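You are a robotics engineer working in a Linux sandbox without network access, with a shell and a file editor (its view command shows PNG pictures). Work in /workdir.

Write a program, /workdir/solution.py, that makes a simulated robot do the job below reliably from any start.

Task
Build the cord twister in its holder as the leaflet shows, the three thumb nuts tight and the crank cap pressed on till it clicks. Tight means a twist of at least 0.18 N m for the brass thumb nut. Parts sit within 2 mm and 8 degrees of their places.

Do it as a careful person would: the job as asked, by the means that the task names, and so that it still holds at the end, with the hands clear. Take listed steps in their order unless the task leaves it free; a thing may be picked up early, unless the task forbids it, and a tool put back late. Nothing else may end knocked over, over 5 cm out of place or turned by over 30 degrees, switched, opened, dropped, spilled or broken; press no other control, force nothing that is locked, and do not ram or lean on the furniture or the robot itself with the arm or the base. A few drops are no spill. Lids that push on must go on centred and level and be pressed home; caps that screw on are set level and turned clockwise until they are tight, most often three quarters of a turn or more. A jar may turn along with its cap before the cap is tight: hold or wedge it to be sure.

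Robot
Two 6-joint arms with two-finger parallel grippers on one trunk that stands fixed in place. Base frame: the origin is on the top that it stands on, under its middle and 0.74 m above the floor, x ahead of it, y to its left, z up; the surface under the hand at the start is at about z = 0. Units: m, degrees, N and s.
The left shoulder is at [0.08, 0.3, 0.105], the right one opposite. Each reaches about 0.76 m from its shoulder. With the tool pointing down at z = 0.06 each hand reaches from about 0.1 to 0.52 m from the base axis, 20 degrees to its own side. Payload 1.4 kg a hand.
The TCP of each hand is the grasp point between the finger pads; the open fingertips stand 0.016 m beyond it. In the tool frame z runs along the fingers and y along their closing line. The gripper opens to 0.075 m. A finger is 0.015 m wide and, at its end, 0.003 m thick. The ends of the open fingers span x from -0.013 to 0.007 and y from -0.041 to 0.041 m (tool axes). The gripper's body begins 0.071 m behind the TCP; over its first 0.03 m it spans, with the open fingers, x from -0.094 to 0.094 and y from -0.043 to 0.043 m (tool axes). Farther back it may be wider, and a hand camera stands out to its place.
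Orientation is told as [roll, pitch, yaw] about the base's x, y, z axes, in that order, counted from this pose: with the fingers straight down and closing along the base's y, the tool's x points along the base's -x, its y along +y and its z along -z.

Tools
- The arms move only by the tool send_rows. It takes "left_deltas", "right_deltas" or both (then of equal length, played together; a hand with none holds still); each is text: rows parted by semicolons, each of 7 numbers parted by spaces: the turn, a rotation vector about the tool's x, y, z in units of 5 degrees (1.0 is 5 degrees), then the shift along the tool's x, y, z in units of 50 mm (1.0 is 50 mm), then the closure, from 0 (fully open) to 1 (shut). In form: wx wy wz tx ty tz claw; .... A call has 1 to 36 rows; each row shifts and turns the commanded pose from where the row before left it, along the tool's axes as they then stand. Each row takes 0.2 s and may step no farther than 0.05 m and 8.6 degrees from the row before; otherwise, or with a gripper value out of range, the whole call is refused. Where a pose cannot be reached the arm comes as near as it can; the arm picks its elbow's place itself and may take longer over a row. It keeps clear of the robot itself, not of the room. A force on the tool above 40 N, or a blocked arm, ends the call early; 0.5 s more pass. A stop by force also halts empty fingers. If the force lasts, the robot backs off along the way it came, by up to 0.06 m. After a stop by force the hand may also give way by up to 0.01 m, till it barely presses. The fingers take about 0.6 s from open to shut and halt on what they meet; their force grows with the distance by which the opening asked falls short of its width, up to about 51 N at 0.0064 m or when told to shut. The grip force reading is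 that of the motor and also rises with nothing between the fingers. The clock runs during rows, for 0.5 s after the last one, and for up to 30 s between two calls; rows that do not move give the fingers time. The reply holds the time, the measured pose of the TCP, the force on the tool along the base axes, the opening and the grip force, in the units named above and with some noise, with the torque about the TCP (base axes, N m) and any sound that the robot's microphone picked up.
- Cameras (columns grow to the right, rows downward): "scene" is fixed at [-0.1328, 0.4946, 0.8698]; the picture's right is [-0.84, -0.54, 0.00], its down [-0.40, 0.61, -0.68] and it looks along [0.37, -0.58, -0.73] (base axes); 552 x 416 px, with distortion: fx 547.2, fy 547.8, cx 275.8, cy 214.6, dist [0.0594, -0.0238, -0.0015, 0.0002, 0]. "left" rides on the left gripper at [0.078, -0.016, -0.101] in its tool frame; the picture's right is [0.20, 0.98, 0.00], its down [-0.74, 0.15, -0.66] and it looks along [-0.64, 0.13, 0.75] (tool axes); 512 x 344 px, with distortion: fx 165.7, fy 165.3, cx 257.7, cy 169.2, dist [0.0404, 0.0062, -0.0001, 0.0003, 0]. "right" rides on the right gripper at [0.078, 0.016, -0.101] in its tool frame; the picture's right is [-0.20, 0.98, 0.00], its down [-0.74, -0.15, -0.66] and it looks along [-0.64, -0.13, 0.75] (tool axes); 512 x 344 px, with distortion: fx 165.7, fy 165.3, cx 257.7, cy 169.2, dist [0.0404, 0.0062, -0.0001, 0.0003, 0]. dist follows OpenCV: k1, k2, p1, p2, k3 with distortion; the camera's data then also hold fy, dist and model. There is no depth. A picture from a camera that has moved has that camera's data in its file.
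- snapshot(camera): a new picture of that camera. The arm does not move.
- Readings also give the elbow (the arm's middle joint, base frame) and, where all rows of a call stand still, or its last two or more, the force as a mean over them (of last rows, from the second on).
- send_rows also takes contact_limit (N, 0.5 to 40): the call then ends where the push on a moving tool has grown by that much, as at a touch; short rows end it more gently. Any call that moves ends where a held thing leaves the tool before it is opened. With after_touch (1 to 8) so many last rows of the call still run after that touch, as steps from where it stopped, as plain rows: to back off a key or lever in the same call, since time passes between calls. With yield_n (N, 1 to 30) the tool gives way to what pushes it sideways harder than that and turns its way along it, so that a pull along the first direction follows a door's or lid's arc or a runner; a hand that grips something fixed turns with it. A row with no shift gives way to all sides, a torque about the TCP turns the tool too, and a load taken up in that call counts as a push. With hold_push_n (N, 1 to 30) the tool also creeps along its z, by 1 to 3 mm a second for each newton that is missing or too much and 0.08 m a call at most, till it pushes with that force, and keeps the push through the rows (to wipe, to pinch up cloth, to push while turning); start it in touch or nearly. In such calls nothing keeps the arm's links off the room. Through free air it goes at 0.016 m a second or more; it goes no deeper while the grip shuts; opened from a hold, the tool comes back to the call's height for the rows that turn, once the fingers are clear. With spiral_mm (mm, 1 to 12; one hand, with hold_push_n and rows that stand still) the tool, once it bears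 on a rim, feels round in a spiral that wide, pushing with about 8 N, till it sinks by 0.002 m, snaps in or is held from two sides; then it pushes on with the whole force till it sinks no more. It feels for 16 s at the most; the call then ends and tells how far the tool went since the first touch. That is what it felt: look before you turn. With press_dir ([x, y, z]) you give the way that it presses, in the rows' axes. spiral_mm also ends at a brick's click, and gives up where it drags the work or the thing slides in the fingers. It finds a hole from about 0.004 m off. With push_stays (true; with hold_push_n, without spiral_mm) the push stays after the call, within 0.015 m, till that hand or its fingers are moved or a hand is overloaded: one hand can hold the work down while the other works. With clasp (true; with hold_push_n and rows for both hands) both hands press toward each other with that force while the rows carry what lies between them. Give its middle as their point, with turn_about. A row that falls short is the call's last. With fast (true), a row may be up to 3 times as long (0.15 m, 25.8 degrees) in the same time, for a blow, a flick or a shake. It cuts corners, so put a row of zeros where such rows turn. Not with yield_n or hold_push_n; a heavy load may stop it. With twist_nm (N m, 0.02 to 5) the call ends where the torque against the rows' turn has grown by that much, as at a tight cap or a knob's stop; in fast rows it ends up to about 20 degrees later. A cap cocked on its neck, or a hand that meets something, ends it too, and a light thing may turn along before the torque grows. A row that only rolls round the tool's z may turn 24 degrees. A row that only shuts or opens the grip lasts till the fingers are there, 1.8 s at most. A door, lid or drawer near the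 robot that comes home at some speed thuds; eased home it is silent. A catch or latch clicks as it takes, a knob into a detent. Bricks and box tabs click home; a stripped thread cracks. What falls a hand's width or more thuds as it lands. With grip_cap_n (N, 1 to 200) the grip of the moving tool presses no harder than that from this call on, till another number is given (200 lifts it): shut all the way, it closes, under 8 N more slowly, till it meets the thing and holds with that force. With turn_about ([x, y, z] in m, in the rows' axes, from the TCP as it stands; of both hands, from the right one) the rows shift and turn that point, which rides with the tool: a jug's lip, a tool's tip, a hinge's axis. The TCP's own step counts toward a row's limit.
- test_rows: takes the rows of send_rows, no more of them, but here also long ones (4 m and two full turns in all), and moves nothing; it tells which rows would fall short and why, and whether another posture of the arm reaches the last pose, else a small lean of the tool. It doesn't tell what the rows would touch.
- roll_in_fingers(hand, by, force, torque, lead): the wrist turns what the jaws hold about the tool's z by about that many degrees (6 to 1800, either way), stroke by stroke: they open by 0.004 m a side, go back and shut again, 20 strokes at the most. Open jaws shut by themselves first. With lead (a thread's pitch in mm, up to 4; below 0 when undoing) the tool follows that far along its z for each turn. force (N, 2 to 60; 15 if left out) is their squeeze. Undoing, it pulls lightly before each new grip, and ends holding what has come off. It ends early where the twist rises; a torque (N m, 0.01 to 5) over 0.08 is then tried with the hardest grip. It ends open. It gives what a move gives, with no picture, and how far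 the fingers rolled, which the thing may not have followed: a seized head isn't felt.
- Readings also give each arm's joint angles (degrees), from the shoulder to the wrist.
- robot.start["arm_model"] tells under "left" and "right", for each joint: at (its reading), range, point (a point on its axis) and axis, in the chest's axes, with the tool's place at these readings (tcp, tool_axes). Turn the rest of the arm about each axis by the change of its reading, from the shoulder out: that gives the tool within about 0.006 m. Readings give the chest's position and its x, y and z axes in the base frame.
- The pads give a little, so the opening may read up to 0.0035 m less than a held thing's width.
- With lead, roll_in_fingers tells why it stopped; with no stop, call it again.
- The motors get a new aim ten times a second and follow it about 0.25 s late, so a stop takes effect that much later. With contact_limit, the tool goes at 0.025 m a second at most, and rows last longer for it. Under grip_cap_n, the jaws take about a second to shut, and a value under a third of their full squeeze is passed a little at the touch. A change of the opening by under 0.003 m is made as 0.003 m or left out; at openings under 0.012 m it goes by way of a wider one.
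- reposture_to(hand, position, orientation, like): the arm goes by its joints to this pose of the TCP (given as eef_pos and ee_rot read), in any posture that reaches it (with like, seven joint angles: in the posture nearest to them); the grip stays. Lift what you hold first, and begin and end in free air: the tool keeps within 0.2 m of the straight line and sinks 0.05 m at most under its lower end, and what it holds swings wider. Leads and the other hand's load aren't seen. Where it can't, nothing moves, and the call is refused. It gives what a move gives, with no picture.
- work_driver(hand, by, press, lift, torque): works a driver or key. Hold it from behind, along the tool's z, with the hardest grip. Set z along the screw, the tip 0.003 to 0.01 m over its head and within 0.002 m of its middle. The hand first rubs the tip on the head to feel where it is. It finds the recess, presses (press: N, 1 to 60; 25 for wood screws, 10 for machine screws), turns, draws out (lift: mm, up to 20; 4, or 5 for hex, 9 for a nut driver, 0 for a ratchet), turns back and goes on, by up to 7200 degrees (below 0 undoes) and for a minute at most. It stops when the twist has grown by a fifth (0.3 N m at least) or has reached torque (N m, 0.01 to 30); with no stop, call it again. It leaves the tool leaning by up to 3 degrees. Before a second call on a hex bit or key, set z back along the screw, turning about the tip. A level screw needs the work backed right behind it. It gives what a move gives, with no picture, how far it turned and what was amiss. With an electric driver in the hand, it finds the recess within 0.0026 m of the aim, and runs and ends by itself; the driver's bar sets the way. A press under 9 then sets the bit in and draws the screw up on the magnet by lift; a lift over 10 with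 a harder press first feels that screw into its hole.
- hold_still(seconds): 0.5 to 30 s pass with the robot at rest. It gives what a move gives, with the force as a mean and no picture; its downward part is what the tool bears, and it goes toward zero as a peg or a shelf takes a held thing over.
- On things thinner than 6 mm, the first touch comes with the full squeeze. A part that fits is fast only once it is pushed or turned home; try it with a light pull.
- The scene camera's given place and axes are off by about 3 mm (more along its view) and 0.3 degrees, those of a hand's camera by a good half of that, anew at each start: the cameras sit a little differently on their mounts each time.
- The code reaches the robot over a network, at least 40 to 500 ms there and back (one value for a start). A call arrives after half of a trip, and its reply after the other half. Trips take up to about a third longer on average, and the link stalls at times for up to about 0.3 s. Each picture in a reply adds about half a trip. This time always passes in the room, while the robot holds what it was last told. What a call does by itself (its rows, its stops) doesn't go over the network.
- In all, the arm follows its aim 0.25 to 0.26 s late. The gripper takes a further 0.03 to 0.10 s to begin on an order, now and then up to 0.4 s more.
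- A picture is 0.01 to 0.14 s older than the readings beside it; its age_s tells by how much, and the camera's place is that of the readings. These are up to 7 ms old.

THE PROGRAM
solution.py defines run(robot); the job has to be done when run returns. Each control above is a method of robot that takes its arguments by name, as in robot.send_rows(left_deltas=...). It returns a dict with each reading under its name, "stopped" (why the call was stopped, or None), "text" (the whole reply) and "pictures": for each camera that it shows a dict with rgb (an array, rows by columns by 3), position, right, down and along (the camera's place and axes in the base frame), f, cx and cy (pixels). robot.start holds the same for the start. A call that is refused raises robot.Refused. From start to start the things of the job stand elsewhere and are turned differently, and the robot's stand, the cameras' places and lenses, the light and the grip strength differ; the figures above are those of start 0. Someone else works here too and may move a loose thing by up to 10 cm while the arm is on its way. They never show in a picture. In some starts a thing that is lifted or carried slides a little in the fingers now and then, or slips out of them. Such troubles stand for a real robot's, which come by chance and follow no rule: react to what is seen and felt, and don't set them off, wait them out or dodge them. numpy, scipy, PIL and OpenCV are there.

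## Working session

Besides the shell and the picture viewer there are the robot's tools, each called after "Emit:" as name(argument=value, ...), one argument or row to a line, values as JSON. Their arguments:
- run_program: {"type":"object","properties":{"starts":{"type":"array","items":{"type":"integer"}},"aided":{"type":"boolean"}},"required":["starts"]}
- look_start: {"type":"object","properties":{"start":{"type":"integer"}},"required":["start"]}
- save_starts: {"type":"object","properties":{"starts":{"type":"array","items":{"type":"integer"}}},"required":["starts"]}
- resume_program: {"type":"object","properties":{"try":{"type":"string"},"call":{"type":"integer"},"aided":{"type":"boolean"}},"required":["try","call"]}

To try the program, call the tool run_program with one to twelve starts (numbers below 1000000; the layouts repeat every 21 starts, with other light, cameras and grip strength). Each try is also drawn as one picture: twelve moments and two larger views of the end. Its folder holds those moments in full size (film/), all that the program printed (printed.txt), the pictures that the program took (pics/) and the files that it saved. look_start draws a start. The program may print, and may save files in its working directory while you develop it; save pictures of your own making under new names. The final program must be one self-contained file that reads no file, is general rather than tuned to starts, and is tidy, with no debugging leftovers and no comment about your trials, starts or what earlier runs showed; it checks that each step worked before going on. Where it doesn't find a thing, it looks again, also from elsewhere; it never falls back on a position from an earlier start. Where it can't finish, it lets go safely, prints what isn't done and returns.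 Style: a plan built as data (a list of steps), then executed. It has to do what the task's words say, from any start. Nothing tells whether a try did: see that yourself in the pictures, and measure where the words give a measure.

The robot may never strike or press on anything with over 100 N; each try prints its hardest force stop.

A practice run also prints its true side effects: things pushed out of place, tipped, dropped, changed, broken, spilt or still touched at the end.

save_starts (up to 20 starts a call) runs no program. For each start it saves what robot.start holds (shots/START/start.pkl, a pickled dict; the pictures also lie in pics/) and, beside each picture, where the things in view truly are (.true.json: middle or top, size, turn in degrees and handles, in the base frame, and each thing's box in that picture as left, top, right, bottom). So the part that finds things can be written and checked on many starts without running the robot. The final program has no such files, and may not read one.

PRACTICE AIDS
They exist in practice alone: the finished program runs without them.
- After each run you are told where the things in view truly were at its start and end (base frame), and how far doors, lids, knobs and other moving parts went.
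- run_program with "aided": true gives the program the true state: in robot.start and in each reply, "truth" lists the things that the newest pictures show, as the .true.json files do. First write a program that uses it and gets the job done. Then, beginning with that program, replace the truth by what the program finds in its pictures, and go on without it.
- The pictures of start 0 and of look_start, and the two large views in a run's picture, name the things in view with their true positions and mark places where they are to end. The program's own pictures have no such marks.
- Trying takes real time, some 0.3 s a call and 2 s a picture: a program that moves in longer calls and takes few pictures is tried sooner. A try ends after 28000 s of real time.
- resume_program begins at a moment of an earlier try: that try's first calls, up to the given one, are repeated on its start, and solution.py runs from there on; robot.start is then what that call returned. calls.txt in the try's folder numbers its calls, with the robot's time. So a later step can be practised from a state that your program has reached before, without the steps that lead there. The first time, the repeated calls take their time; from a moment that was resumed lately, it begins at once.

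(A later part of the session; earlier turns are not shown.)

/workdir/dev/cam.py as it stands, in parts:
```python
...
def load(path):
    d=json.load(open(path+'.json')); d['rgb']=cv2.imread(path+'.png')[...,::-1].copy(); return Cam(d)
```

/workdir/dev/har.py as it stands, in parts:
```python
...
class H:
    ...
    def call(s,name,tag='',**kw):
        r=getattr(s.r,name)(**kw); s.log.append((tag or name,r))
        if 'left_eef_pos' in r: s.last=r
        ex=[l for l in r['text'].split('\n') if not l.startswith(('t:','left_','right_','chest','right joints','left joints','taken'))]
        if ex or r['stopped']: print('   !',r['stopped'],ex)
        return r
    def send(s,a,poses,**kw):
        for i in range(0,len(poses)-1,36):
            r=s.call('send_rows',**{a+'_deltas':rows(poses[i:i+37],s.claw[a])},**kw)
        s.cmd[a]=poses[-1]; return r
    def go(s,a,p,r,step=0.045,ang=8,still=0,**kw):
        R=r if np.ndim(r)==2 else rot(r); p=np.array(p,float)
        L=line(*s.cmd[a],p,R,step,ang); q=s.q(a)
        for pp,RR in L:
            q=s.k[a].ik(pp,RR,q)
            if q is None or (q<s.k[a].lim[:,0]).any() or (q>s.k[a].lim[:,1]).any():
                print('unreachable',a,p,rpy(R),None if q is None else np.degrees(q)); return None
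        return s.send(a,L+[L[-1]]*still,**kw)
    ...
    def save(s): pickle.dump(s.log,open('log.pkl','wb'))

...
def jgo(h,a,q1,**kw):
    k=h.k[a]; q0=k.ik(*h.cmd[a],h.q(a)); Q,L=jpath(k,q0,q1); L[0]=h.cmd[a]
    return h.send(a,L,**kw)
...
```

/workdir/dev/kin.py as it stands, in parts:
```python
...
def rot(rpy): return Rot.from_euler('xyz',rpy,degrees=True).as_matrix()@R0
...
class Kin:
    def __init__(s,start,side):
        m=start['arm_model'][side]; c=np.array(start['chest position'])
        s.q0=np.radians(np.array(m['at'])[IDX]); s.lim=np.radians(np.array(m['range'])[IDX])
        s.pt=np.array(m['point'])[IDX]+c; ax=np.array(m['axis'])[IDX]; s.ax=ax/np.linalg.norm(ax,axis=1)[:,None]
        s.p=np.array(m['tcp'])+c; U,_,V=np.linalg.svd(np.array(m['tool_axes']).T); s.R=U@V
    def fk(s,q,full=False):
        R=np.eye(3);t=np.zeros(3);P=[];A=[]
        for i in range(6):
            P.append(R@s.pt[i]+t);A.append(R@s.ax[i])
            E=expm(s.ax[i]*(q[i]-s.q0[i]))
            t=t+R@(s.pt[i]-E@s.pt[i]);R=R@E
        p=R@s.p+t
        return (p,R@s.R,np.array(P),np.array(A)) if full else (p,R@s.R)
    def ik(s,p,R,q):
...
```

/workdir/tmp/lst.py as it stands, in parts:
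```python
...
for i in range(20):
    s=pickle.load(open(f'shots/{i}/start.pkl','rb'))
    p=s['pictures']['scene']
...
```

```bash
mkdir -p /workdir/src; cd /workdir; cat > src/a_geom.py <<'E'
import math
from dataclasses import dataclass, field

import cv2
import numpy as np
from scipy import ndimage, sparse
from scipy.spatial.transform import Rotation

cv2.setNumThreads(1)

# ---------------------------------------------------------------- geometry

MM = 0.001
DEG = math.pi / 180
EX, EY, UP = np.eye(3)
TOOL_DOWN = np.diag([-1.0, 1.0, -1.0])


def norm(v):
    return np.linalg.norm(v, axis=-1)


def unit(v):
    v = np.asarray(v, float)
    return v / np.maximum(norm(v), 1e-12)[..., None]


def dot(a, b):
    return (a * b).sum(-1)


def wrap(angle, period=2 * math.pi):
    return (angle + period / 2) % period - period / 2


def heading(angle):
    angle = np.asarray(angle, float)
    return np.stack([np.cos(angle), np.sin(angle), 0 * angle], -1)


def angle_between(a, b):
    return np.arccos(np.clip(dot(unit(a), unit(b)), -1, 1))


def turn(rotvec):
    return Rotation.from_rotvec(np.array(rotvec, float)).as_matrix()


def turn_vector(matrix):
    return Rotation.from_matrix(matrix).as_rotvec()


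def axis_turn(axis, angle):
    """Rotation matrices about the x, y or z axis (0, 1, 2) for any array of angles."""
    c, s = np.cos(angle), np.sin(angle)
    i, j = (axis + 1) % 3, (axis + 2) % 3
    m = np.zeros(np.shape(angle) + (3, 3))
    m[..., axis, axis] = 1
    m[..., i, i] = m[..., j, j] = c
    m[..., j, i], m[..., i, j] = s, -s
    return m


def shortest_turn(a, b):
    """The smallest rotation that takes direction a to direction b."""
    axis = np.cross(a, b)
    if norm(axis) < 1e-9:
        axis = np.cross(a, EX if abs(a[0]) < 0.9 else EY)
    return turn(unit(axis) * angle_between(a, b))


def pose(rotation=None, position=(0, 0, 0)):
    """Homogeneous 4 x 4 matrices from rotations and positions."""
    rotation = np.eye(3) if rotation is None else np.asarray(rotation)
    position = np.asarray(position, float)
    m = np.zeros(np.broadcast_shapes(rotation.shape[:-2], position.shape[:-1]) + (4, 4))
    m[..., :3, :3], m[..., :3, 3], m[..., 3, 3] = rotation, position, 1
    return m


def inverse(m):
    back = np.swapaxes(m[..., :3, :3], -1, -2)
    return pose(back, -(back @ m[..., :3, 3:])[..., 0])


def place(m, points):
    """Points of a body carried to one or many poses."""
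    points = np.asarray(points, float)
    if points.ndim == 1:
        return m[..., :3, :3] @ points + m[..., :3, 3]
    return points @ np.swapaxes(m[..., :3, :3], -1, -2) + m[..., None, :3, 3]


def shifted(m, shift):
    return pose(m[..., :3, :3], m[..., :3, 3] + shift)


def nudged(m, step):
    """A pose shifted by step[:3] and turned about its own origin by step[3:], in base axes."""
    return pose(turn(step[3:]) @ m[:3, :3], m[:3, 3] + step[:3])


def difference(a, b):
    """The step that nudges pose b into pose a."""
    rotation = a[..., :3, :3] @ np.swapaxes(b[..., :3, :3], -1, -2)
    return np.concatenate([a[..., :3, 3] - b[..., :3, 3], turn_vector(rotation)], -1)


def turned_about(m, point, rotvec):
    rotation = turn(rotvec)
    return pose(rotation, point - rotation @ point) @ m


def flat_pose(x, y, yaw, z=0.0):
    return pose(axis_turn(2, yaw), (x, y, z))


def yaw_of(m):
    return math.atan2(m[1, 0], m[0, 0])


def tool_rotation(azimuth, lean, bank=0.0):
    """Fingers down with the camera behind them, leaning forward along the azimuth, then sideways."""
    return axis_turn(2, azimuth) @ axis_turn(0, bank) @ axis_turn(1, -np.asarray(lean)) @ TOOL_DOWN


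# ---------------------------------------------------------------- kinematics

BASE_X, BASE_Y = 0.06, 0.3
SHOULDER = np.array([0.02, 0.0, 0.105])
UPPER_ARM = 0.264
FOREARM = np.array([0.245, 0.0, 0.06])
WRIST = 0.074
WRIST_TO_TCP = np.array([0.044, 0.0, 0.1663])
LINK_MASSES = (1.5, 1.0, 0.47, 0.4, 0.7)


def chain(q):
    """Tool pose and joint centres (shoulder, elbow, wrist pitch, wrist cross) over the arm's foot."""
    q = np.asarray(q, float)
    swing = axis_turn(2, q[..., 0])
    upper = swing @ axis_turn(1, q[..., 1])
    fore = upper @ axis_turn(1, q[..., 2] - math.pi / 2)
    wrist = fore @ axis_turn(1, q[..., 3] - math.pi / 2)
    hand = wrist @ axis_turn(0, q[..., 4]) @ axis_turn(2, q[..., 5]) @ TOOL_DOWN
    shoulder = swing @ SHOULDER
    elbow = shoulder + upper[..., 2] * UPPER_ARM
    pitch = elbow + fore @ FOREARM
    cross = pitch - wrist[..., 2] * WRIST
    return pose(hand, cross + hand @ WRIST_TO_TCP), np.stack([shoulder, elbow, pitch, cross], -2)


def solve_chain(tool):
    """Joint angles, elbow up, for tool poses over the arm's foot; NaN out of reach."""
    cross = place(tool, -WRIST_TO_TCP)
    q1 = np.arctan2(cross[..., 1], cross[..., 0])
    m = axis_turn(2, -q1) @ tool[..., :3, :3] @ TOOL_DOWN
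    slope = np.arctan2(m[..., 0, 2], m[..., 2, 2])
    q5 = -np.arcsin(np.clip(m[..., 1, 2], -1, 1))
    q6 = np.arctan2(m[..., 1, 0], m[..., 1, 1])
    out = np.hypot(cross[..., 0], cross[..., 1]) + WRIST * np.sin(slope) - SHOULDER[0]
    high = cross[..., 2] + WRIST * np.cos(slope) - SHOULDER[2]
    fore = norm(FOREARM)
    with np.errstate(invalid="ignore"):
        bend = np.arccos((out ** 2 + high ** 2 - UPPER_ARM ** 2 - fore ** 2) / (2 * UPPER_ARM * fore))
    q2 = np.arctan2(out, high) - np.arctan2(fore * np.sin(bend), UPPER_ARM + fore * np.cos(bend))
    q3 = bend + math.atan2(FOREARM[2], FOREARM[0])
    return np.stack([q1, q2, q3, slope + math.pi - q2 - q3, q5, q6], -1)


def joint_axes(q):
    """A point on each joint's axis, the axes, and the tool pose."""
    tool, centres = chain(q)
    level = heading(q[..., 0] + math.pi / 2)
    across = unit(np.cross(level, centres[..., 2, :] - centres[..., 3, :]))
    axes = np.stack([UP + 0 * level, level, level, level, across, -tool[..., :3, 2]], -2)
    points = np.concatenate([0 * centres[..., :1, :], centres, centres[..., 3:, :]], -2)
    return points, axes, tool


def gravity_torques(q):
    points, axes, tool = joint_axes(np.asarray(q, float))
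    p = np.moveaxis(points, -2, 0)
    middles = [(p[1] + p[2]) / 2, (p[2] + p[3]) / 2, (p[3] + p[4]) / 2, p[4], place(tool, (-0.035, 0, -0.11))]
    torques = np.zeros(np.shape(q))
    for link, (mass, middle) in enumerate(zip(LINK_MASSES, middles)):
        moment = dot(axes, np.cross(middle[..., None, :] - points, -9.81 * mass * UP))
        torques[..., :link + 2] += moment[..., :link + 2]
    return torques
E
cat > dev/ld.py <<'E'
import glob,os
def load_src(upto='z'):
    ns={'__name__':'sol'}
    import sys,types
    m=types.ModuleType('sol'); sys.modules['sol']=m
    for f in sorted(glob.glob('/workdir/src/*.py')):
        if os.path.basename(f)[0]<=upto: exec(compile(open(f).read(),f,'exec'),m.__dict__)
    return m
E
cat > tmp/t3.py <<'E'
import sys,re,pickle;sys.path.insert(0,'dev')
import ld;ld.load_src();from sol import *
import kin
np.set_printoptions(precision=2,suppress=True,linewidth=200)
for run in ['runs/005_start8','runs/005_start2','runs/005_start26']:
  L=pickle.load(open(run+'/log.pkl','rb'))
  rows=[l for l in open(run+'/out.txt') if 'err mm' in l]
  sn=[(t.split()[1],r) for t,r in L if t in('snap right ','snap left ')]
  for side,s in(('right',1),('left',-1)):
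    Q=[];C=[]
    for l,(a,r) in zip(rows,sn):
        if a!=side: continue
        e,d=[np.array(x.split(),float) for x in re.findall(r'\[([^\]]*)\]',l)[1:3]]
        T=pose(kin.rot(r[a+'_ee_rot']),np.array(r[a+'_eef_pos'])-[0.06,-s*0.3,0]); q=solve_chain(T)
        j=np.array(r[a+'_joint angles'])[[0,1,3,4,5,6]]; j=j*[s,1,1,1,-s,-s]+[0,0,0,0,s*90,0]
        if len(Q)==3: print('chk',q/DEG-j,np.abs(chain(q)[0]-T).max())
        Q.append(q);C.append(solve_chain(nudged(T,-np.r_[e*MM,d*DEG])))
    Q=np.array(Q);C=np.array(C);E=(Q-C)[1:]/DEG;S=np.sign(np.diff(C,axis=0));G=gravity_torques(Q)[1:]
    for j in range(6):
        A=np.c_[np.ones(len(E)),S[:,j],G[:,j]-G[:,j].mean()];x=np.linalg.lstsq(A,E[:,j],rcond=1e-4)[0]
        print(side,j,x,'res',round(np.std(E[:,j]-A@x),2),end=' | ' if j%3!=2 else '\n')
E
python3 tmp/t3.py
```

```text
chk [ 0.02  0.04 -0.07  0.04 -0.03  0.08] 2.220446049250313e-16
right 0 [ 0.03 -0.16  0.  ] res 0.21 | right 1 [ 0.05 -0.27 -0.04] res 0.31 | right 2 [-0.03 -0.29 -0.53] res 0.43
right 3 [ 0.09 -0.18  0.49] res 0.34 | right 4 [ 0.02 -0.23  0.62] res 0.15 | right 5 [ 0.07 -0.23 -4.81] res 0.21
chk [-0.    0.   -0.   -0.02 -0.02  0.01] 3.3306690738754696e-16
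left 0 [-0.08 -0.16  0.  ] res 0.26 | left 1 [-0.05 -0.4   0.03] res 0.3 | left 2 [ 0.14 -0.36  0.57] res 0.53
left 3 [-0.09 -0.12 -0.3 ] res 0.31 | left 4 [ 0.06 -0.14  0.14] res 0.19 | left 5 [ 0.1  -0.25  8.63] res 0.24
chk [-0.03  0.06 -0.11  0.06  0.08  0.02] 2.220446049250313e-16
right 0 [ 0.05 -0.19  0.  ] res 0.26 | right 1 [ 0.29 -0.28 -0.01] res 0.33 | right 2 [-0.25 -0.36  0.71] res 0.49
right 3 [ 0.04 -0.31 -1.29] res 0.37 | right 4 [-0.04 -0.22  0.56] res 0.2 | right 5 [ 0.06 -0.3  -2.73] res 0.24
chk [ 0.02 -0.07 -0.01 -0.01 -0.   -0.06] 1.6653345369377348e-16
left 0 [-0.07 -0.11  0.  ] res 0.3 | left 1 [-0.09 -0.5   0.05] res 0.33 | left 2 [ 0.17 -0.49 -0.24] res 0.57
left 3 [-0.02 -0.33 -0.52] res 0.52 | left 4 [ 0.07 -0.18  0.67] res 0.13 | left 5 [-0.04 -0.16 -4.88] res 0.31
chk [ 0.02 -0.07  0.09 -0.08 -0.02 -0.  ] 2.220446049250313e-16
right 0 [ 0.16 -0.16  0.  ] res 0.17 | right 1 [ 0.02 -0.34 -0.01] res 0.23 | right 2 [-0.06 -0.36  0.15] res 0.29
right 3 [-0.03 -0.22 -0.26] res 0.2 | right 4 [-0.09 -0.2   0.68] res 0.17 | right 5 [-0.17 -0.19  2.37] res 0.2
chk [ 0.03  0.14 -0.16  0.1   0.01  0.08] 4.440892098500626e-16
left 0 [-0.09 -0.17  0.  ] res 0.16 | left 1 [-0.08 -0.37  0.02] res 0.27 | left 2 [ 0.16 -0.32  0.29] res 0.51
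left 3 [-0.05 -0.17  0.02] res 0.36 | left 4 [ 0.02 -0.2   0.26] res 0.17 | left 5 [ 0.08 -0.17  3.15] res 0.19
```

```bash
cd /workdir && cat > solution.py <<'E'
import sys,os; sys.path.insert(0,'/workdir/dev')
from har import *
def run(robot):
    h=H(robot); t0=time.time(); so=sys.stdout; sys.stdout=open('out.txt','w')
    a='right';k=h.k[a];R=tool(35,15);p=np.array([0.36,-0.07,0.135])
    def show(tag):
        q=k.ik(*h.pose(a),h.q(a));c=k.ik(*h.cmd[a],q)
        print(tag,'%.1f'%h.last['t'],np.round((h.pose(a)[0]-p0)*1000,1),'cmd',np.round((h.cmd[a][0]-p0)*1000,1),'dq',np.round(np.degrees(q-c),1),'F',h.last[a+'_ft_force'])
    p0=p.copy()
    jgo(h,a,k.ik(p,R,h.q(a)));show('go')
    for i in range(3): h.go(a,p,R);show('zero')
    h.call('hold_still',seconds=2);show('hold')
    for d in [[1,0,0]]*6+[[-1,0,0]]*8+[[0,1,0]]*5+[[0,-1,0]]*6+[[0,0,-1]]*6+[[0,0,1]]*6:
        p=p+np.array(d)*0.001; h.go(a,p,R); show(str(d))
    for i in range(3):
        h.go(a,p0+[0.02*(i-1),0.01,0.02],R);show('away')
        h.go(a,p0,R,step=0.005);show('slow back')
        for j in range(3):
            h.go(a,h.cmd[a][0]+p0-h.pose(a)[0],R);show('fix')
    for i in range(3):
        h.go(a,p0+[0.02*(i-1),0.01,0.02],R);show('away')
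        h.go(a,p0,R)
        c=k.ik(p0,R,h.q(a)); amp=np.radians([.6,1,1,.8,.6,.6])
        h.send(a,[h.cmd[a]]+[k.fk(c+amp*s) for s in(1,-.8,.6,-.45,.3,-.15,0)]);show('dither')
    h.save(); sys.stdout=so
    print('real',time.time()-t0)
E
```

```text
(no output)
```

Emit:
run_program(
  starts=[8],
)

```text
start 8: the program ran to its end; ended at 70 s after 66 calls; force stops 0; side effects: none; picture: runs/006_start8/film.png
truly, at the start (base frame, m): brass bush middle [0.407, 0.252, 0.008], turned 14.0 degrees; pinion spindle middle [0.155, 0.151, 0.014], turned 149.0 degrees; spacer middle [0.331, -0.15, 0.014], turned -72.0 degrees; brass bush middle [0.189, 0.089, 0.008], turned 177.0 degrees; pinion spindle middle [0.331, 0.163, 0.035], turned -175.0 degrees; spacer middle [0.476, -0.061, 0.014], turned -27.0 degrees; brass bush middle [0.241, 0.246, 0.008], turned -103.0 degrees; pinion spindle middle [0.492, 0.273, 0.014], turned -100.0 degrees; spacer middle [0.337, -0.208, 0.022], turned -92.0 degrees; drive gear middle [0.341, 0.255, 0.04], turned -82.0 degrees; gear cover middle [0.443, -0.25, 0.018], turned -90.0 degrees; twister crank middle [0.302, -0.356, 0.02], turned -6.0 degrees; brass thumb nut middle [0.158, 0.011, 0.007], turned -156.0 degrees; brass thumb nut middle [0.172, -0.173, 0.007], turned 77.0 degrees; brass thumb nut middle [0.446, -0.003, 0.011], turned 22.0 degrees; braiding die middle [0.424, 0.326, 0.02], turned -90.0 degrees
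truly, at the end (base frame, m): brass bush middle [0.407, 0.252, 0.008], turned 14.0 degrees; pinion spindle middle [0.155, 0.151, 0.014], turned 149.0 degrees; spacer middle [0.331, -0.15, 0.014], turned -72.0 degrees; brass bush middle [0.189, 0.089, 0.008], turned 177.0 degrees; pinion spindle middle [0.331, 0.163, 0.035], turned -175.0 degrees; spacer middle [0.476, -0.061, 0.014], turned -27.0 degrees; brass bush middle [0.241, 0.246, 0.008], turned -103.0 degrees; pinion spindle middle [0.492, 0.273, 0.014], turned -100.0 degrees; spacer middle [0.337, -0.208, 0.022], turned -92.0 degrees; drive gear middle [0.341, 0.255, 0.04], turned -82.0 degrees; gear cover middle [0.443, -0.25, 0.018], turned -90.0 degrees; brass thumb nut middle [0.158, 0.011, 0.007], turned -156.0 degrees; brass thumb nut middle [0.172, -0.173, 0.007], turned 77.0 degrees; brass thumb nut middle [0.446, -0.003, 0.011], turned 22.0 degrees; twister paddle middle [0.317, -0.055, 0.078], turned -90.0 degrees; braiding die middle [0.424, 0.326, 0.02], turned -90.0 degrees
real 83.57980990409851
```

```bash
cd /workdir && cat runs/006_start8/out.txt | sed 's/  */ /g'
```

```text
go 1.8 [-1.2 0.7 -1.8] cmd [-0. -0. -0.] dq [ 0.1 0. 0.4 -0.2 -0.3 0.2] F [4.4, 3.2, 2.6]
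zero 2.7 [-1.4 0.9 -2.1] cmd [0. 0. 0.] dq [ 0.1 0. 0.5 -0.3 -0.3 0.2] F [0.8, 1.2, 0.8]
zero 3.6 [-1.4 0.9 -2.1] cmd [0. 0. 0.] dq [ 0.1 0. 0.5 -0.3 -0.3 0.2] F [1.6, 0.6, -0.1]
zero 4.5 [-1.4 0.9 -2.1] cmd [0. 0. 0.] dq [ 0.1 0. 0.5 -0.3 -0.3 0.2] F [1.8, 0.5, 0.0]
hold 7.3 [-1.4 0.8 -2.1] cmd [0. 0. 0.] dq [ 0.1 -0. 0.5 -0.3 -0.3 0.2] F [1.0, 1.1, 0.1]
[1, 0, 0] 8.2 [-1.1 0.5 -2.2] cmd [1. 0. 0.] dq [ 0.1 -0.1 0.6 -0.2 -0.3 0.2] F [0.4, 0.2, -1.0]
[1, 0, 0] 9.2 [-0.5 0.2 -1.9] cmd [2. 0. 0.] dq [ 0.1 -0.3 0.8 -0.3 -0.3 0.2] F [-1.0, -0.3, -0.9]
[1, 0, 0] 10.2 [1.1 0.9 0.3] cmd [3. 0. 0.] dq [ 0.2 -0.5 0.7 -0.5 -0.2 0.1] F [-2.0, -0.9, -0.8]
[1, 0, 0] 11.1 [2.4 0.3 0.7] cmd [4. 0. 0.] dq [ 0.1 -0.6 0.6 -0.4 -0.1 0.2] F [-2.8, -1.7, -1.9]
[1, 0, 0] 12.0 [2.4 0.4 0.8] cmd [5. 0. 0.] dq [ 0.2 -0.7 0.8 -0.4 -0.1 0.3] F [-2.1, -0.9, -0.8]
[1, 0, 0] 12.9 [4. 1.5 1. ] cmd [6. 0. 0.] dq [ 0.3 -0.5 0.4 -0.3 -0.1 0.4] F [-3.3, -3.1, -2.5]
[-1, 0, 0] 13.9 [4.1 1.3 1.2] cmd [5. 0. 0.] dq [ 0.2 -0.4 0.3 -0.3 -0.1 0.2] F [0.5, 0.5, 0.7]
[-1, 0, 0] 14.8 [3.9 1. 0.7] cmd [4. 0. 0.] dq [ 0. -0.2 0.1 -0.2 -0.1 0.1] F [-0.4, -0.5, 0.5]
[-1, 0, 0] 15.7 [ 3. 0.6 -0.4] cmd [3. 0. 0.] dq [-0. 0.1 -0. -0.1 -0.2 -0. ] F [0.2, 0.9, -0.2]
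[-1, 0, 0] 16.6 [ 1.8 0.5 -1.4] cmd [2. 0. 0.] dq [-0. 0.1 0.2 -0.2 -0.2 -0. ] F [1.0, 1.9, -0.2]
[-1, 0, 0] 17.5 [ 0.4 0.3 -1.6] cmd [1. 0. 0.] dq [-0. 0.1 0.2 -0.1 -0.2 -0.1] F [3.5, 2.6, 1.7]
[-1, 0, 0] 18.4 [-0.2 -0.2 -1.5] cmd [0. 0. 0.] dq [-0.1 0.1 0.2 -0.1 -0.3 -0.2] F [0.4, 1.0, 0.2]
[-1, 0, 0] 19.4 [-0.9 -0.5 -1. ] cmd [-1. 0. 0.] dq [-0.2 0.1 0.1 0. -0.3 -0.3] F [3.1, 2.8, 1.7]
[-1, 0, 0] 20.3 [-1.7 0.1 -0.7] cmd [-2. 0. 0.] dq [-0.1 0.2 -0.2 0.1 -0.3 -0.2] F [1.6, 0.7, 0.5]
[0, 1, 0] 21.2 [-2.3 1.3 -0.8] cmd [-2. 1. 0.] dq [-0.1 0.2 -0. 0.1 -0.4 -0.2] F [1.2, -1.6, 0.3]
[0, 1, 0] 22.1 [-2.3 1.4 -0.9] cmd [-2. 2. 0.] dq [-0.2 0. 0.2 0. -0.4 -0.3] F [0.1, -0.8, -0.4]
[0, 1, 0] 23.0 [-3.1 2.1 -0.9] cmd [-2. 3. 0.] dq [-0.1 -0.2 0.4 -0.1 -0.4 -0.3] F [-0.6, -1.0, -1.4]
[0, 1, 0] 23.9 [-2.9 3.9 0. ] cmd [-2. 4. 0.] dq [-0.1 -0.2 0.3 -0.1 -0.4 -0.3] F [-4.3, -4.8, -3.3]
[0, 1, 0] 24.8 [-2.9 3.8 0.1] cmd [-2. 5. 0.] dq [-0.2 -0.5 0.6 -0.3 -0.4 -0.3] F [-0.9, -0.8, -0.5]
[0, -1, 0] 25.8 [-2.7 3.6 0.2] cmd [-2. 4. 0.] dq [-0.1 -0.3 0.4 -0.2 -0.3 -0.2] F [-0.3, -0.7, -0.2]
[0, -1, 0] 26.7 [-2.3 3. 0.1] cmd [-2. 3. 0.] dq [-0.1 -0.2 0.2 -0.2 -0.3 -0.1] F [-0.6, 0.3, 0.0]
[0, -1, 0] 27.6 [-2.3 2.8 0. ] cmd [-2. 2. 0.] dq [-0. 0. -0.1 -0. -0.3 -0. ] F [-0.2, 0.7, 0.8]
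[0, -1, 0] 28.5 [-3.5 1.3 -1.2] cmd [-2. 1. 0.] dq [ 0. -0.1 0.4 -0.1 -0.3 0. ] F [1.7, 0.6, 1.4]
[0, -1, 0] 29.4 [-3.5 1.3 -1.2] cmd [-2. 0. 0.] dq [ 0.2 0.1 0.2 -0. -0.3 0.2] F [1.2, 1.5, 0.7]
[0, -1, 0] 30.3 [-3.3 0.4 -1.4] cmd [-2. -1. 0.] dq [ 0.2 0.1 0.1 -0.1 -0.3 0.1] F [1.7, 1.5, 1.2]
[0, 0, -1] 31.2 [-3.3 0.4 -1.5] cmd [-2. -1. -1.] dq [ 0.2 0.1 -0.1 0.1 -0.3 0.1] F [1.4, 1.4, 1.0]
[0, 0, -1] 32.1 [-3.4 -0.5 -3.6] cmd [-2. -1. -2.] dq [ 0.1 0.1 0.3 -0. -0.3 0.1] F [1.0, 1.3, 0.4]
[0, 0, -1] 33.0 [-3.4 0.7 -3.5] cmd [-2. -1. -3.] dq [ 0.2 0.1 0. -0. -0.3 0.1] F [3.6, 3.6, 2.2]
[0, 0, -1] 33.9 [-3. -0.4 -6. ] cmd [-2. -1. -4.] dq [ 0. 0.1 0.4 -0.2 -0.3 0. ] F [4.6, 2.4, 1.7]
[0, 0, -1] 34.8 [-3.6 -0.7 -6.9] cmd [-2. -1. -5.] dq [ 0. -0.1 0.5 -0.3 -0.3 0. ] F [2.6, 2.3, 1.5]
[0, 0, -1] 35.7 [-3.8 -0.6 -7.6] cmd [-2. -1. -6.] dq [ 0.1 -0. 0.4 -0.1 -0.3 0.1] F [1.2, 1.5, 0.3]
[0, 0, 1] 36.6 [-3.8 -0.8 -7.5] cmd [-2. -1. -5.] dq [ 0.1 -0.1 0.6 -0.3 -0.3 0.1] F [-1.1, -0.1, -0.9]
[0, 0, 1] 37.6 [-3.7 -0.2 -6.3] cmd [-2. -1. -4.] dq [ 0.1 -0.1 0.6 -0.3 -0.3 0.1] F [-0.9, -0.4, -0.9]
[0, 0, 1] 38.5 [-3.7 -0.1 -6.3] cmd [-2. -1. -3.] dq [ 0.1 -0.1 0.8 -0.6 -0.3 0.1] F [0.3, -0.4, 0.2]
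[0, 0, 1] 39.4 [-3. 0.3 -3.5] cmd [-2. -1. -2.] dq [ 0.1 -0. 0.4 -0.4 -0.3 0.1] F [-0.3, 0.0, -2.5]
[0, 0, 1] 40.4 [-3.1 0.1 -3.4] cmd [-2. -1. -1.] dq [ 0.1 -0.1 0.7 -0.6 -0.3 0.1] F [0.2, -0.1, -1.5]
[0, 0, 1] 41.2 [-3.3 -0.8 -3. ] cmd [-2. -1. 0.] dq [ 0. -0.2 0.9 -0.7 -0.3 0. ] F [-3.2, -2.3, -0.9]
away 42.2 [-20.5 8.4 16.6] cmd [-20. 10. 20.] dq [-0.3 -0.2 1. -0.6 -0.4 -0.4] F [-1.4, -2.1, -2.1]
slow back 44.3 [ 0. -0.6 2.2] cmd [0. 0. 0.] dq [-0.1 -0.5 0.3 -0.2 0. -0.1] F [-0.2, 0.6, 0.7]
fix 45.2 [-0.1 -0.7 -0.3] cmd [ 0. 0.6 -2.2] dq [-0.1 -0.5 0.2 -0. 0.1 -0.1] F [0.5, -0.7, -0.6]
fix 46.2 [-0.4 0.1 -1.4] cmd [ 0.1 1.3 -1.9] dq [-0.1 -0.4 0.4 -0.1 0.1 -0.1] F [-1.7, -1.0, -1.0]
fix 47.1 [ 0.3 -0.3 -0.5] cmd [ 0.5 1.2 -0.5] dq [-0.2 -0.5 0.6 -0.4 -0. -0.2] F [0.0, 0.7, 0.1]
away 48.2 [-0.8 8.3 20.5] cmd [ 0. 10. 20.] dq [-0.2 -0.4 0.4 -0. -0.1 -0.2] F [-5.7, -5.1, -4.2]
slow back 49.9 [-1.7 1.1 -1.6] cmd [0. 0. 0.] dq [0.3 0.2 0. 0.1 0.1 0.3] F [2.1, 2.5, 0.6]
fix 50.8 [-0.3 -0.2 -1.3] cmd [ 1.7 -1.1 1.6] dq [ 0.3 0.1 0.5 -0.2 0.2 0.3] F [-0.5, 0.1, -2.1]
fix 51.7 [ 0.5 -0.8 0.5] cmd [ 2. -0.9 2.9] dq [ 0.2 -0.1 0.7 -0.4 0.1 0.2] F [-1.9, -1.4, -1.6]
fix 52.6 [0. 0. 0.6] cmd [ 1.5 -0.1 2.4] dq [ 0.2 -0.1 0.5 -0.2 0.1 0.1] F [-0.9, -0.5, -1.1]
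away 53.5 [17.9 10.8 21.6] cmd [20. 10. 20.] dq [ 0.3 -0.8 0.8 -0.5 0.2 0.2] F [0.6, -0.1, 0.2]
slow back 55.6 [ 0.8 -0.7 -1.2] cmd [0. 0. 0.] dq [-0.1 0.4 -0.3 0.3 0. -0.3] F [2.1, 1.2, 0.5]
fix 56.5 [-0.1 0.5 -0.8] cmd [-0.8 0.7 1.2] dq [-0.1 0.5 -0.2 0.1 0. -0.1] F [0.9, 0.4, 0.0]
fix 57.5 [-0.1 0.3 -0.8] cmd [-0.7 0.2 2. ] dq [-0. 0.5 -0. -0. 0.1 -0.1] F [1.6, 0.6, -0.1]
fix 58.4 [-0.5 -0.2 -0.4] cmd [-0.6 -0.1 2.8] dq [ 0. 0.3 0.2 -0.2 0.1 -0.1] F [-0.4, -1.3, -2.4]
away 59.3 [-20.4 12.2 16.1] cmd [-20. 10. 20.] dq [ 0.2 0.5 0.2 -0.3 -0.2 0.1] F [2.1, 2.1, -0.7]
dither 62.4 [-1.1 -0.3 -0.8] cmd [-0. -0. -0.] dq [ 0.1 -0.2 0.4 -0.1 -0. -0. ] F [-0.4, 0.2, -0.3]
away 63.3 [-2.3 9.9 20. ] cmd [ 0. 10. 20.] dq [ 0.1 -0.8 1.1 -0.6 -0.2 -0.1] F [-5.8, -5.3, -3.8]
dither 66.3 [-0.4 0.7 -0.5] cmd [-0. -0. -0.] dq [ 0.1 0.1 -0.1 0. 0. 0. ] F [0.2, -0.2, 0.0]
away 67.2 [18.3 10.7 20.8] cmd [20. 10. 20.] dq [ 0.3 -0.4 0.5 -0.2 0.1 0.1] F [-4.8, -3.7, -3.7]
dither 70.2 [-1.6 1.4 0.1] cmd [-0. -0. -0.] dq [ 0.3 -0.2 0.3 -0.2 -0. 0.2] F [-2.2, -1.9, -2.2]
```

```bash
cd /workdir
cat > src/b_camera.py <<'E'


# ---------------------------------------------------------------- pictures

def camera_pose(picture):
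    axes = np.array([picture["right"], picture["down"], picture["along"]], float).T
    return pose(Rotation.from_matrix(axes).as_matrix(), picture["position"])


class View:
    """One picture, its lens and the best estimate of where it was taken from."""

    def __init__(self, picture, arm=None):
        self.rgb = np.ascontiguousarray(picture["rgb"])
        self.focal = np.array([picture["f"], picture.get("fy", picture["f"])], float)
        self.middle = np.array([picture["cx"], picture["cy"]], float)
        self.dist = np.array(picture.get("dist", np.zeros(5)), float)
        self.size = np.array(self.rgb.shape[1::-1])
        self.told = self.pose = camera_pose(picture)
        self.arm = arm
        self.open = np.ones(self.rgb.shape[:2], bool)

    @property
    def eye(self):
        return self.pose[:3, 3]

    def local(self, points):
        return (np.asarray(points, float) - self.eye) @ self.pose[:3, :3]

    def project(self, points):
        c = self.local(points)
        depth = np.maximum(c[..., 2], 1e-4)
        x, y = np.clip(c[..., 0] / depth, -3, 3), np.clip(c[..., 1] / depth, -3, 3)
        k1, k2, p1, p2, k3 = self.dist
        r = x * x + y * y
        gain = 1 + np.minimum(r, 4 if k2 >= 0 else 1) * (k1 + np.minimum(r, 4 if k2 >= 0 else 1) * (k2 + r * k3))
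        u = x * gain + 2 * p1 * x * y + p2 * (r + 2 * x * x)
        v = y * gain + p1 * (r + 2 * y * y) + 2 * p2 * x * y
        return np.stack([u, v], -1) * self.focal + self.middle

    def slopes(self, pixels):
        """Undistorted x/z and y/z of pixels."""
        pixels = np.asarray(pixels, float)
        lens = np.array([[self.focal[0], 0, self.middle[0]], [0, self.focal[1], self.middle[1]], [0, 0, 1]])
        stop = (cv2.TERM_CRITERIA_COUNT, 12, 0)
        flat = cv2.undistortPointsIter(pixels.reshape(-1, 1, 2), lens, self.dist, None, None, stop)
        return flat.reshape(pixels.shape)

    def rays(self, pixels):
        slopes = self.slopes(pixels)
        return unit(np.concatenate([slopes, np.ones_like(slopes[..., :1])], -1) @ self.pose[:3, :3].T)

    def on_level(self, pixels, height):
        rays = self.rays(pixels)
        return self.eye + rays * (height - self.eye[2]) / rays[..., 2:]

    def shows(self, pixels, margin=2):
        """Whether pixels lie in the picture and off the hand's own fingers."""
        inside = ((pixels >= margin) & (pixels <= self.size - 1 - margin)).all(-1)
        at = np.clip(np.rint(pixels).astype(int), 0, self.size - 1)
        return inside & self.open[at[..., 1], at[..., 0]]

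    def gradient(self, points):
        """How the pixels of points move as the points do: (..., 2, 3)."""
        here = self.project(points)
        return np.stack([(self.project(points + 1e-5 * axis) - here) / 1e-5 for axis in np.eye(3)], -1)


def sample(image, pixels, smooth=cv2.INTER_LINEAR):
    """Image values at an array of pixels."""
    flat = np.asarray(pixels, np.float32).reshape(-1, 2)
    if not len(flat):
        return np.zeros(pixels.shape[:-1] + image.shape[2:], image.dtype)
    grid = np.resize(flat, (-(-len(flat) // 256), 256, 2))
    values = cv2.remap(image, grid, None, smooth, borderMode=cv2.BORDER_REPLICATE)
    return values.reshape((-1,) + image.shape[2:])[:len(flat)].reshape(pixels.shape[:-1] + image.shape[2:])


def level_grid(x_range, y_range, step, height=0.0):
    x, y = np.meshgrid(np.arange(*x_range, step), np.arange(*y_range, step), indexing="ij")
    return np.stack([x, y, np.full_like(x, height)], -1)
E
cat > tmp/t4.py <<'E'
import sys,re,pickle;sys.path.insert(0,'dev')
import ld;ld.load_src();from sol import *
import kin
np.set_printoptions(precision=5,suppress=True,linewidth=200)
for run in ['runs/005_start8','runs/005_start2']:
  L=pickle.load(open(run+'/log.pkl','rb'))
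  for a in('right','left'):
    M=np.array([inverse(pose(kin.rot(r[a+'_ee_rot']),r[a+'_eef_pos']))@camera_pose(r['pictures'][a]) for t,r in L if t=='snap '+a+' '])
    print(a,np.median(M[:,:3,3],0),M[:,:3,3].std(0),Rotation.from_matrix(M[:,:3,:3]).mean().as_rotvec())
# finger edges: median pictures
out=[]
for run in ['runs/005_start8','runs/005_start2']:
  L=pickle.load(open(run+'/log.pkl','rb'))
  out.append(np.hstack([np.percentile([r['pictures'][a]['rgb'] for t,r in L if t=='snap '+a+' '],60,axis=0).astype(np.uint8)[110:,80:430] for a in('right','left')]))
im=cv2.resize(out[0][...,::-1],None,fx=2.5,fy=2.5,interpolation=cv2.INTER_CUBIC)
cv2.imwrite('tmp/a.png',im)
E
python3 tmp/t4.py
```

```text
right [ 0.07687  0.01587 -0.10128] [0.0005  0.00065 0.0004 ] [-0.5152  -0.63131  1.68928]
left [ 0.07767 -0.01693 -0.10124] [0.00077 0.00048 0.00055] [-0.59943 -0.48692  1.30245]
right [ 0.077    0.01624 -0.10127] [0.00031 0.00056 0.00027] [-0.51582 -0.63226  1.69032]
left [ 0.07731 -0.01683 -0.10095] [0.00065 0.00049 0.00034] [-0.59945 -0.4873   1.30392]
```

```bash
cd /workdir; cat > tmp/t5.py <<'E'
import sys,re,pickle;sys.path.insert(0,'dev')
import ld;ld.load_src();from sol import *
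np.set_printoptions(precision=5,suppress=True,linewidth=200)
for a in('right','left'):
    M=[]
    for i in range(20):
        s=pickle.load(open(f'shots/{i}/start.pkl','rb'))
        M.append(inverse(pose(np.array(s['arm_model'][a]['tool_axes']).T,s[a+'_eef_pos']))@camera_pose(s['pictures'][a]))
    M=np.array(M);print(a,M[:,:3,3].mean(0),M[:,:3,3].std(0),turn_vector(M[:,:3,:3]).mean(0),turn_vector(M[:,:3,:3]).std(0))
L=pickle.load(open('runs/005_start8/log.pkl','rb'))
g=[r for t,r in L if t=='snap left gripper'];print([r['left_opening'] for r in g])
out=[]
for r in (g[3],g[2]):
    im=r['pictures']['left']['rgb'][120:344,95:400,::-1]; im=(255*(im/255.)**0.55).astype(np.uint8)
    im=cv2.resize(im,None,fx=4,fy=4,interpolation=cv2.INTER_CUBIC)
    for u in range(100,400,20):
        for v in range(120,344,20):
            p=(int((u-95+.5)*4),int((v-120+.5)*4));cv2.circle(im,p,1,(0,255,255),-1)
            if v==120: cv2.putText(im,str(u),(p[0]-12,14),0,0.45,(0,0,255),1)
            if u==100: cv2.putText(im,str(v),(0,p[1]+4),0,0.45,(0,0,255),1)
    out.append(im)
cv2.imwrite('tmp/a.png',np.vstack(out))
E
python3 tmp/t5.py
```

```text
right [ 0.07735  0.01594 -0.10153] [0.00065 0.00059 0.00015] [-0.51518 -0.63271  1.68977] [0.00107 0.00123 0.00072]
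left [ 0.07805 -0.01614 -0.10107] [0.00067 0.00064 0.00016] [-0.5997  -0.48825  1.3037 ] [0.00095 0.00121 0.00075]
[0.075, 0.0, 0.0, 0.0747]
```

View /workdir/tmp/a.png

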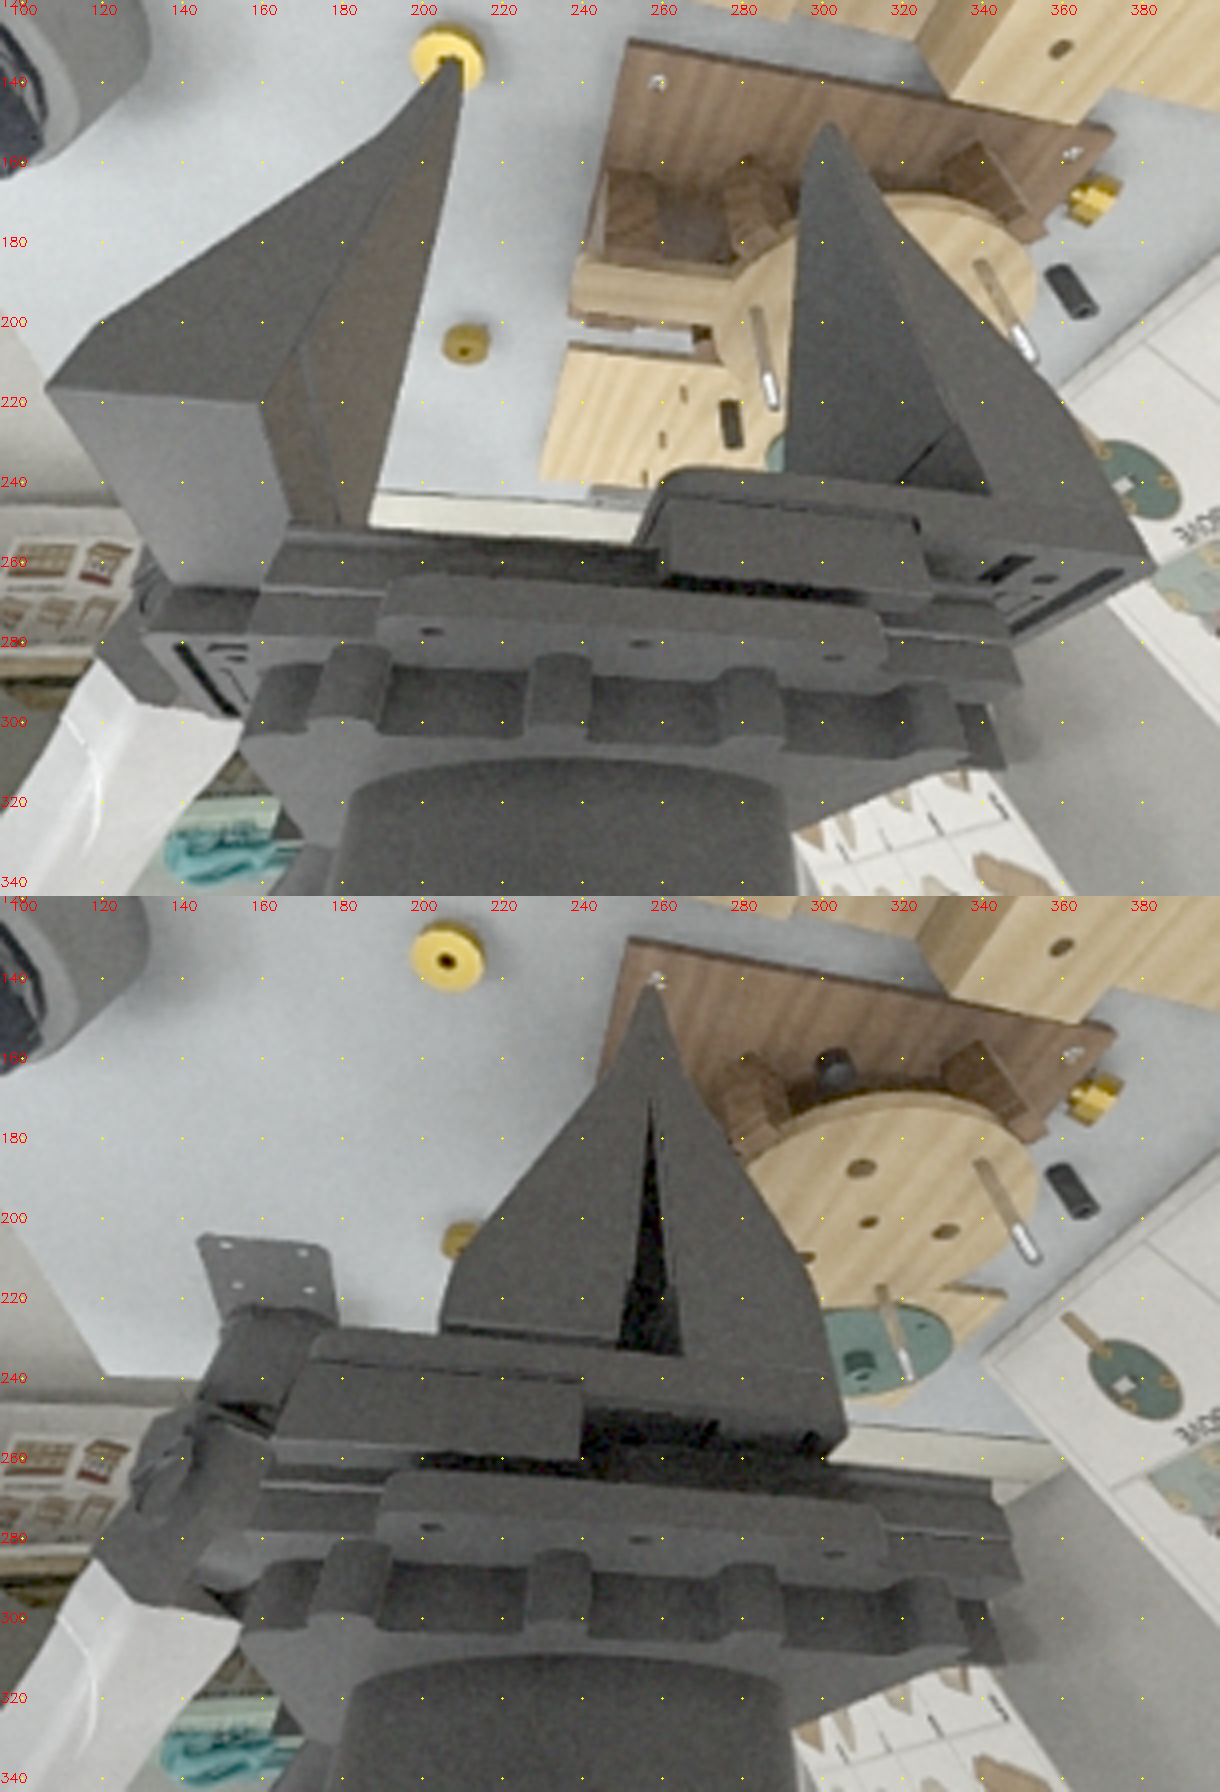

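```bash
cd /workdir; cat > tmp/t6.py <<'E'
import sys,re,pickle;sys.path.insert(0,'dev')
import ld;ld.load_src();from sol import *
import kin
np.set_printoptions(precision=2,suppress=True,linewidth=200)
for run in ['runs/005_start8','runs/005_start2','runs/006_start8']:
  L=pickle.load(open(run+'/log.pkl','rb'))
  for a in('right','left'):
    for t,r in L:
        if t in('start','snap '+a+' gripper'):
            M=inverse(pose(kin.rot(r[a+'_ee_rot']),r[a+'_eef_pos']))@camera_pose(r['pictures'][a])
            print(run[-6:],a,t,M[:3,3]*1000,turn_vector(M[:3,:3])/DEG,np.array(r[a+'_eef_pos'])*1000,r['pictures'][a]['position']*1000)
E
python3 tmp/t6.py
```

```text
start8 right start [  76.56   16.   -101.84] [-29.51 -36.12  96.73] [ 397.6 -296.8  117.5] [ 324.7 -280.9  222. ]
start8 right snap right gripper [  77.22   15.38 -101.15] [-29.58 -36.15  96.83] [221.5 -81.5 201.1] [ 183.6 -203.8  207.2]
start8 right snap right gripper [  77.3    14.95 -101.24] [-29.59 -36.14  96.82] [221.1 -81.3 201.1] [ 183.6 -203.8  207.2]
start8 right snap right gripper [  77.34   15.05 -101.29] [-29.53 -36.2   96.85] [221.  -81.2 201. ] [ 183.6 -203.8  207.1]
start8 right snap right gripper [  77.34   15.05 -101.29] [-29.53 -36.2   96.85] [221.  -81.2 201. ] [ 183.6 -203.8  207.1]
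start8 left start [  78.85  -16.53 -101.05] [-34.43 -27.89  74.64] [396.1 296.7 109.7] [320.1 280.7 213. ]
start8 left snap left gripper [  78.72  -16.3  -101.14] [-34.39 -27.92  74.58] [220.2  79.1 138.4] [141.3  62.8 239.4]
start8 left snap left gripper [  78.82  -16.3  -101.14] [-34.36 -27.94  74.62] [220.2  79.1 138.4] [141.2  62.8 239.4]
start8 left snap left gripper [  77.46  -17.14 -101.27] [-34.26 -27.92  74.56] [220.1  78.5 137.9] [203.  155.4 239.6]
start8 left snap left gripper [  77.68  -17.34 -101.1 ] [-34.37 -27.89  74.59] [220.4  78.9 138.6] [203.1 156.2 240. ]
start2 right start [  76.81   16.66 -101.34] [-29.55 -36.23  96.8 ] [ 397.4 -296.2  117.9] [ 324.3 -280.5  222.1]
start2 right snap right gripper [  77.11   15.79 -100.23] [-29.67 -36.2   96.73] [223.9 -79.7 201.8] [ 186.2 -201.3  207.6]
start2 right snap right gripper [  77.1    15.32 -100.84] [-29.58 -36.28  96.77] [223.4 -79.3 201.3] [ 186.3 -201.5  207.5]
start2 right snap right gripper [  77.15   15.28 -101.06] [-29.58 -36.27  96.78] [223.4 -79.1 201.1] [ 186.3 -201.5  207.4]
start2 right snap right gripper [  77.14   15.18 -101.04] [-29.58 -36.26  96.79] [223.3 -79.1 201.1] [ 186.3 -201.5  207.4]
start2 left start [  78.4   -16.62 -101.02] [-34.44 -27.96  74.76] [396.9 296.9 106.5] [321.2 280.5 209.6]
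start2 left snap left gripper [  78.63  -16.74 -101.17] [-34.4  -27.94  74.71] [223.4  78.7 138.5] [144.8  62.  239.7]
start2 left snap left gripper [  78.71  -16.56 -101.06] [-34.36 -27.95  74.7 ] [223.1  79.  138.7] [144.6  62.3 239.9]
start2 left snap left gripper [  77.18  -16.93 -101.08] [-34.32 -27.89  74.67] [219.7  79.  138.7] [202.5 155.3 240.4]
start2 left snap left gripper [  77.32  -17.21 -101.2 ] [-34.3  -27.88  74.69] [219.8  79.1 138.7] [202.9 156.1 240.2]
start8 right start [  76.56   16.   -101.84] [-29.51 -36.12  96.73] [ 397.6 -296.8  117.5] [ 324.7 -280.9  222. ]
start8 left start [  78.85  -16.53 -101.05] [-34.43 -27.89  74.64] [396.1 296.7 109.7] [320.1 280.7 213. ]
```

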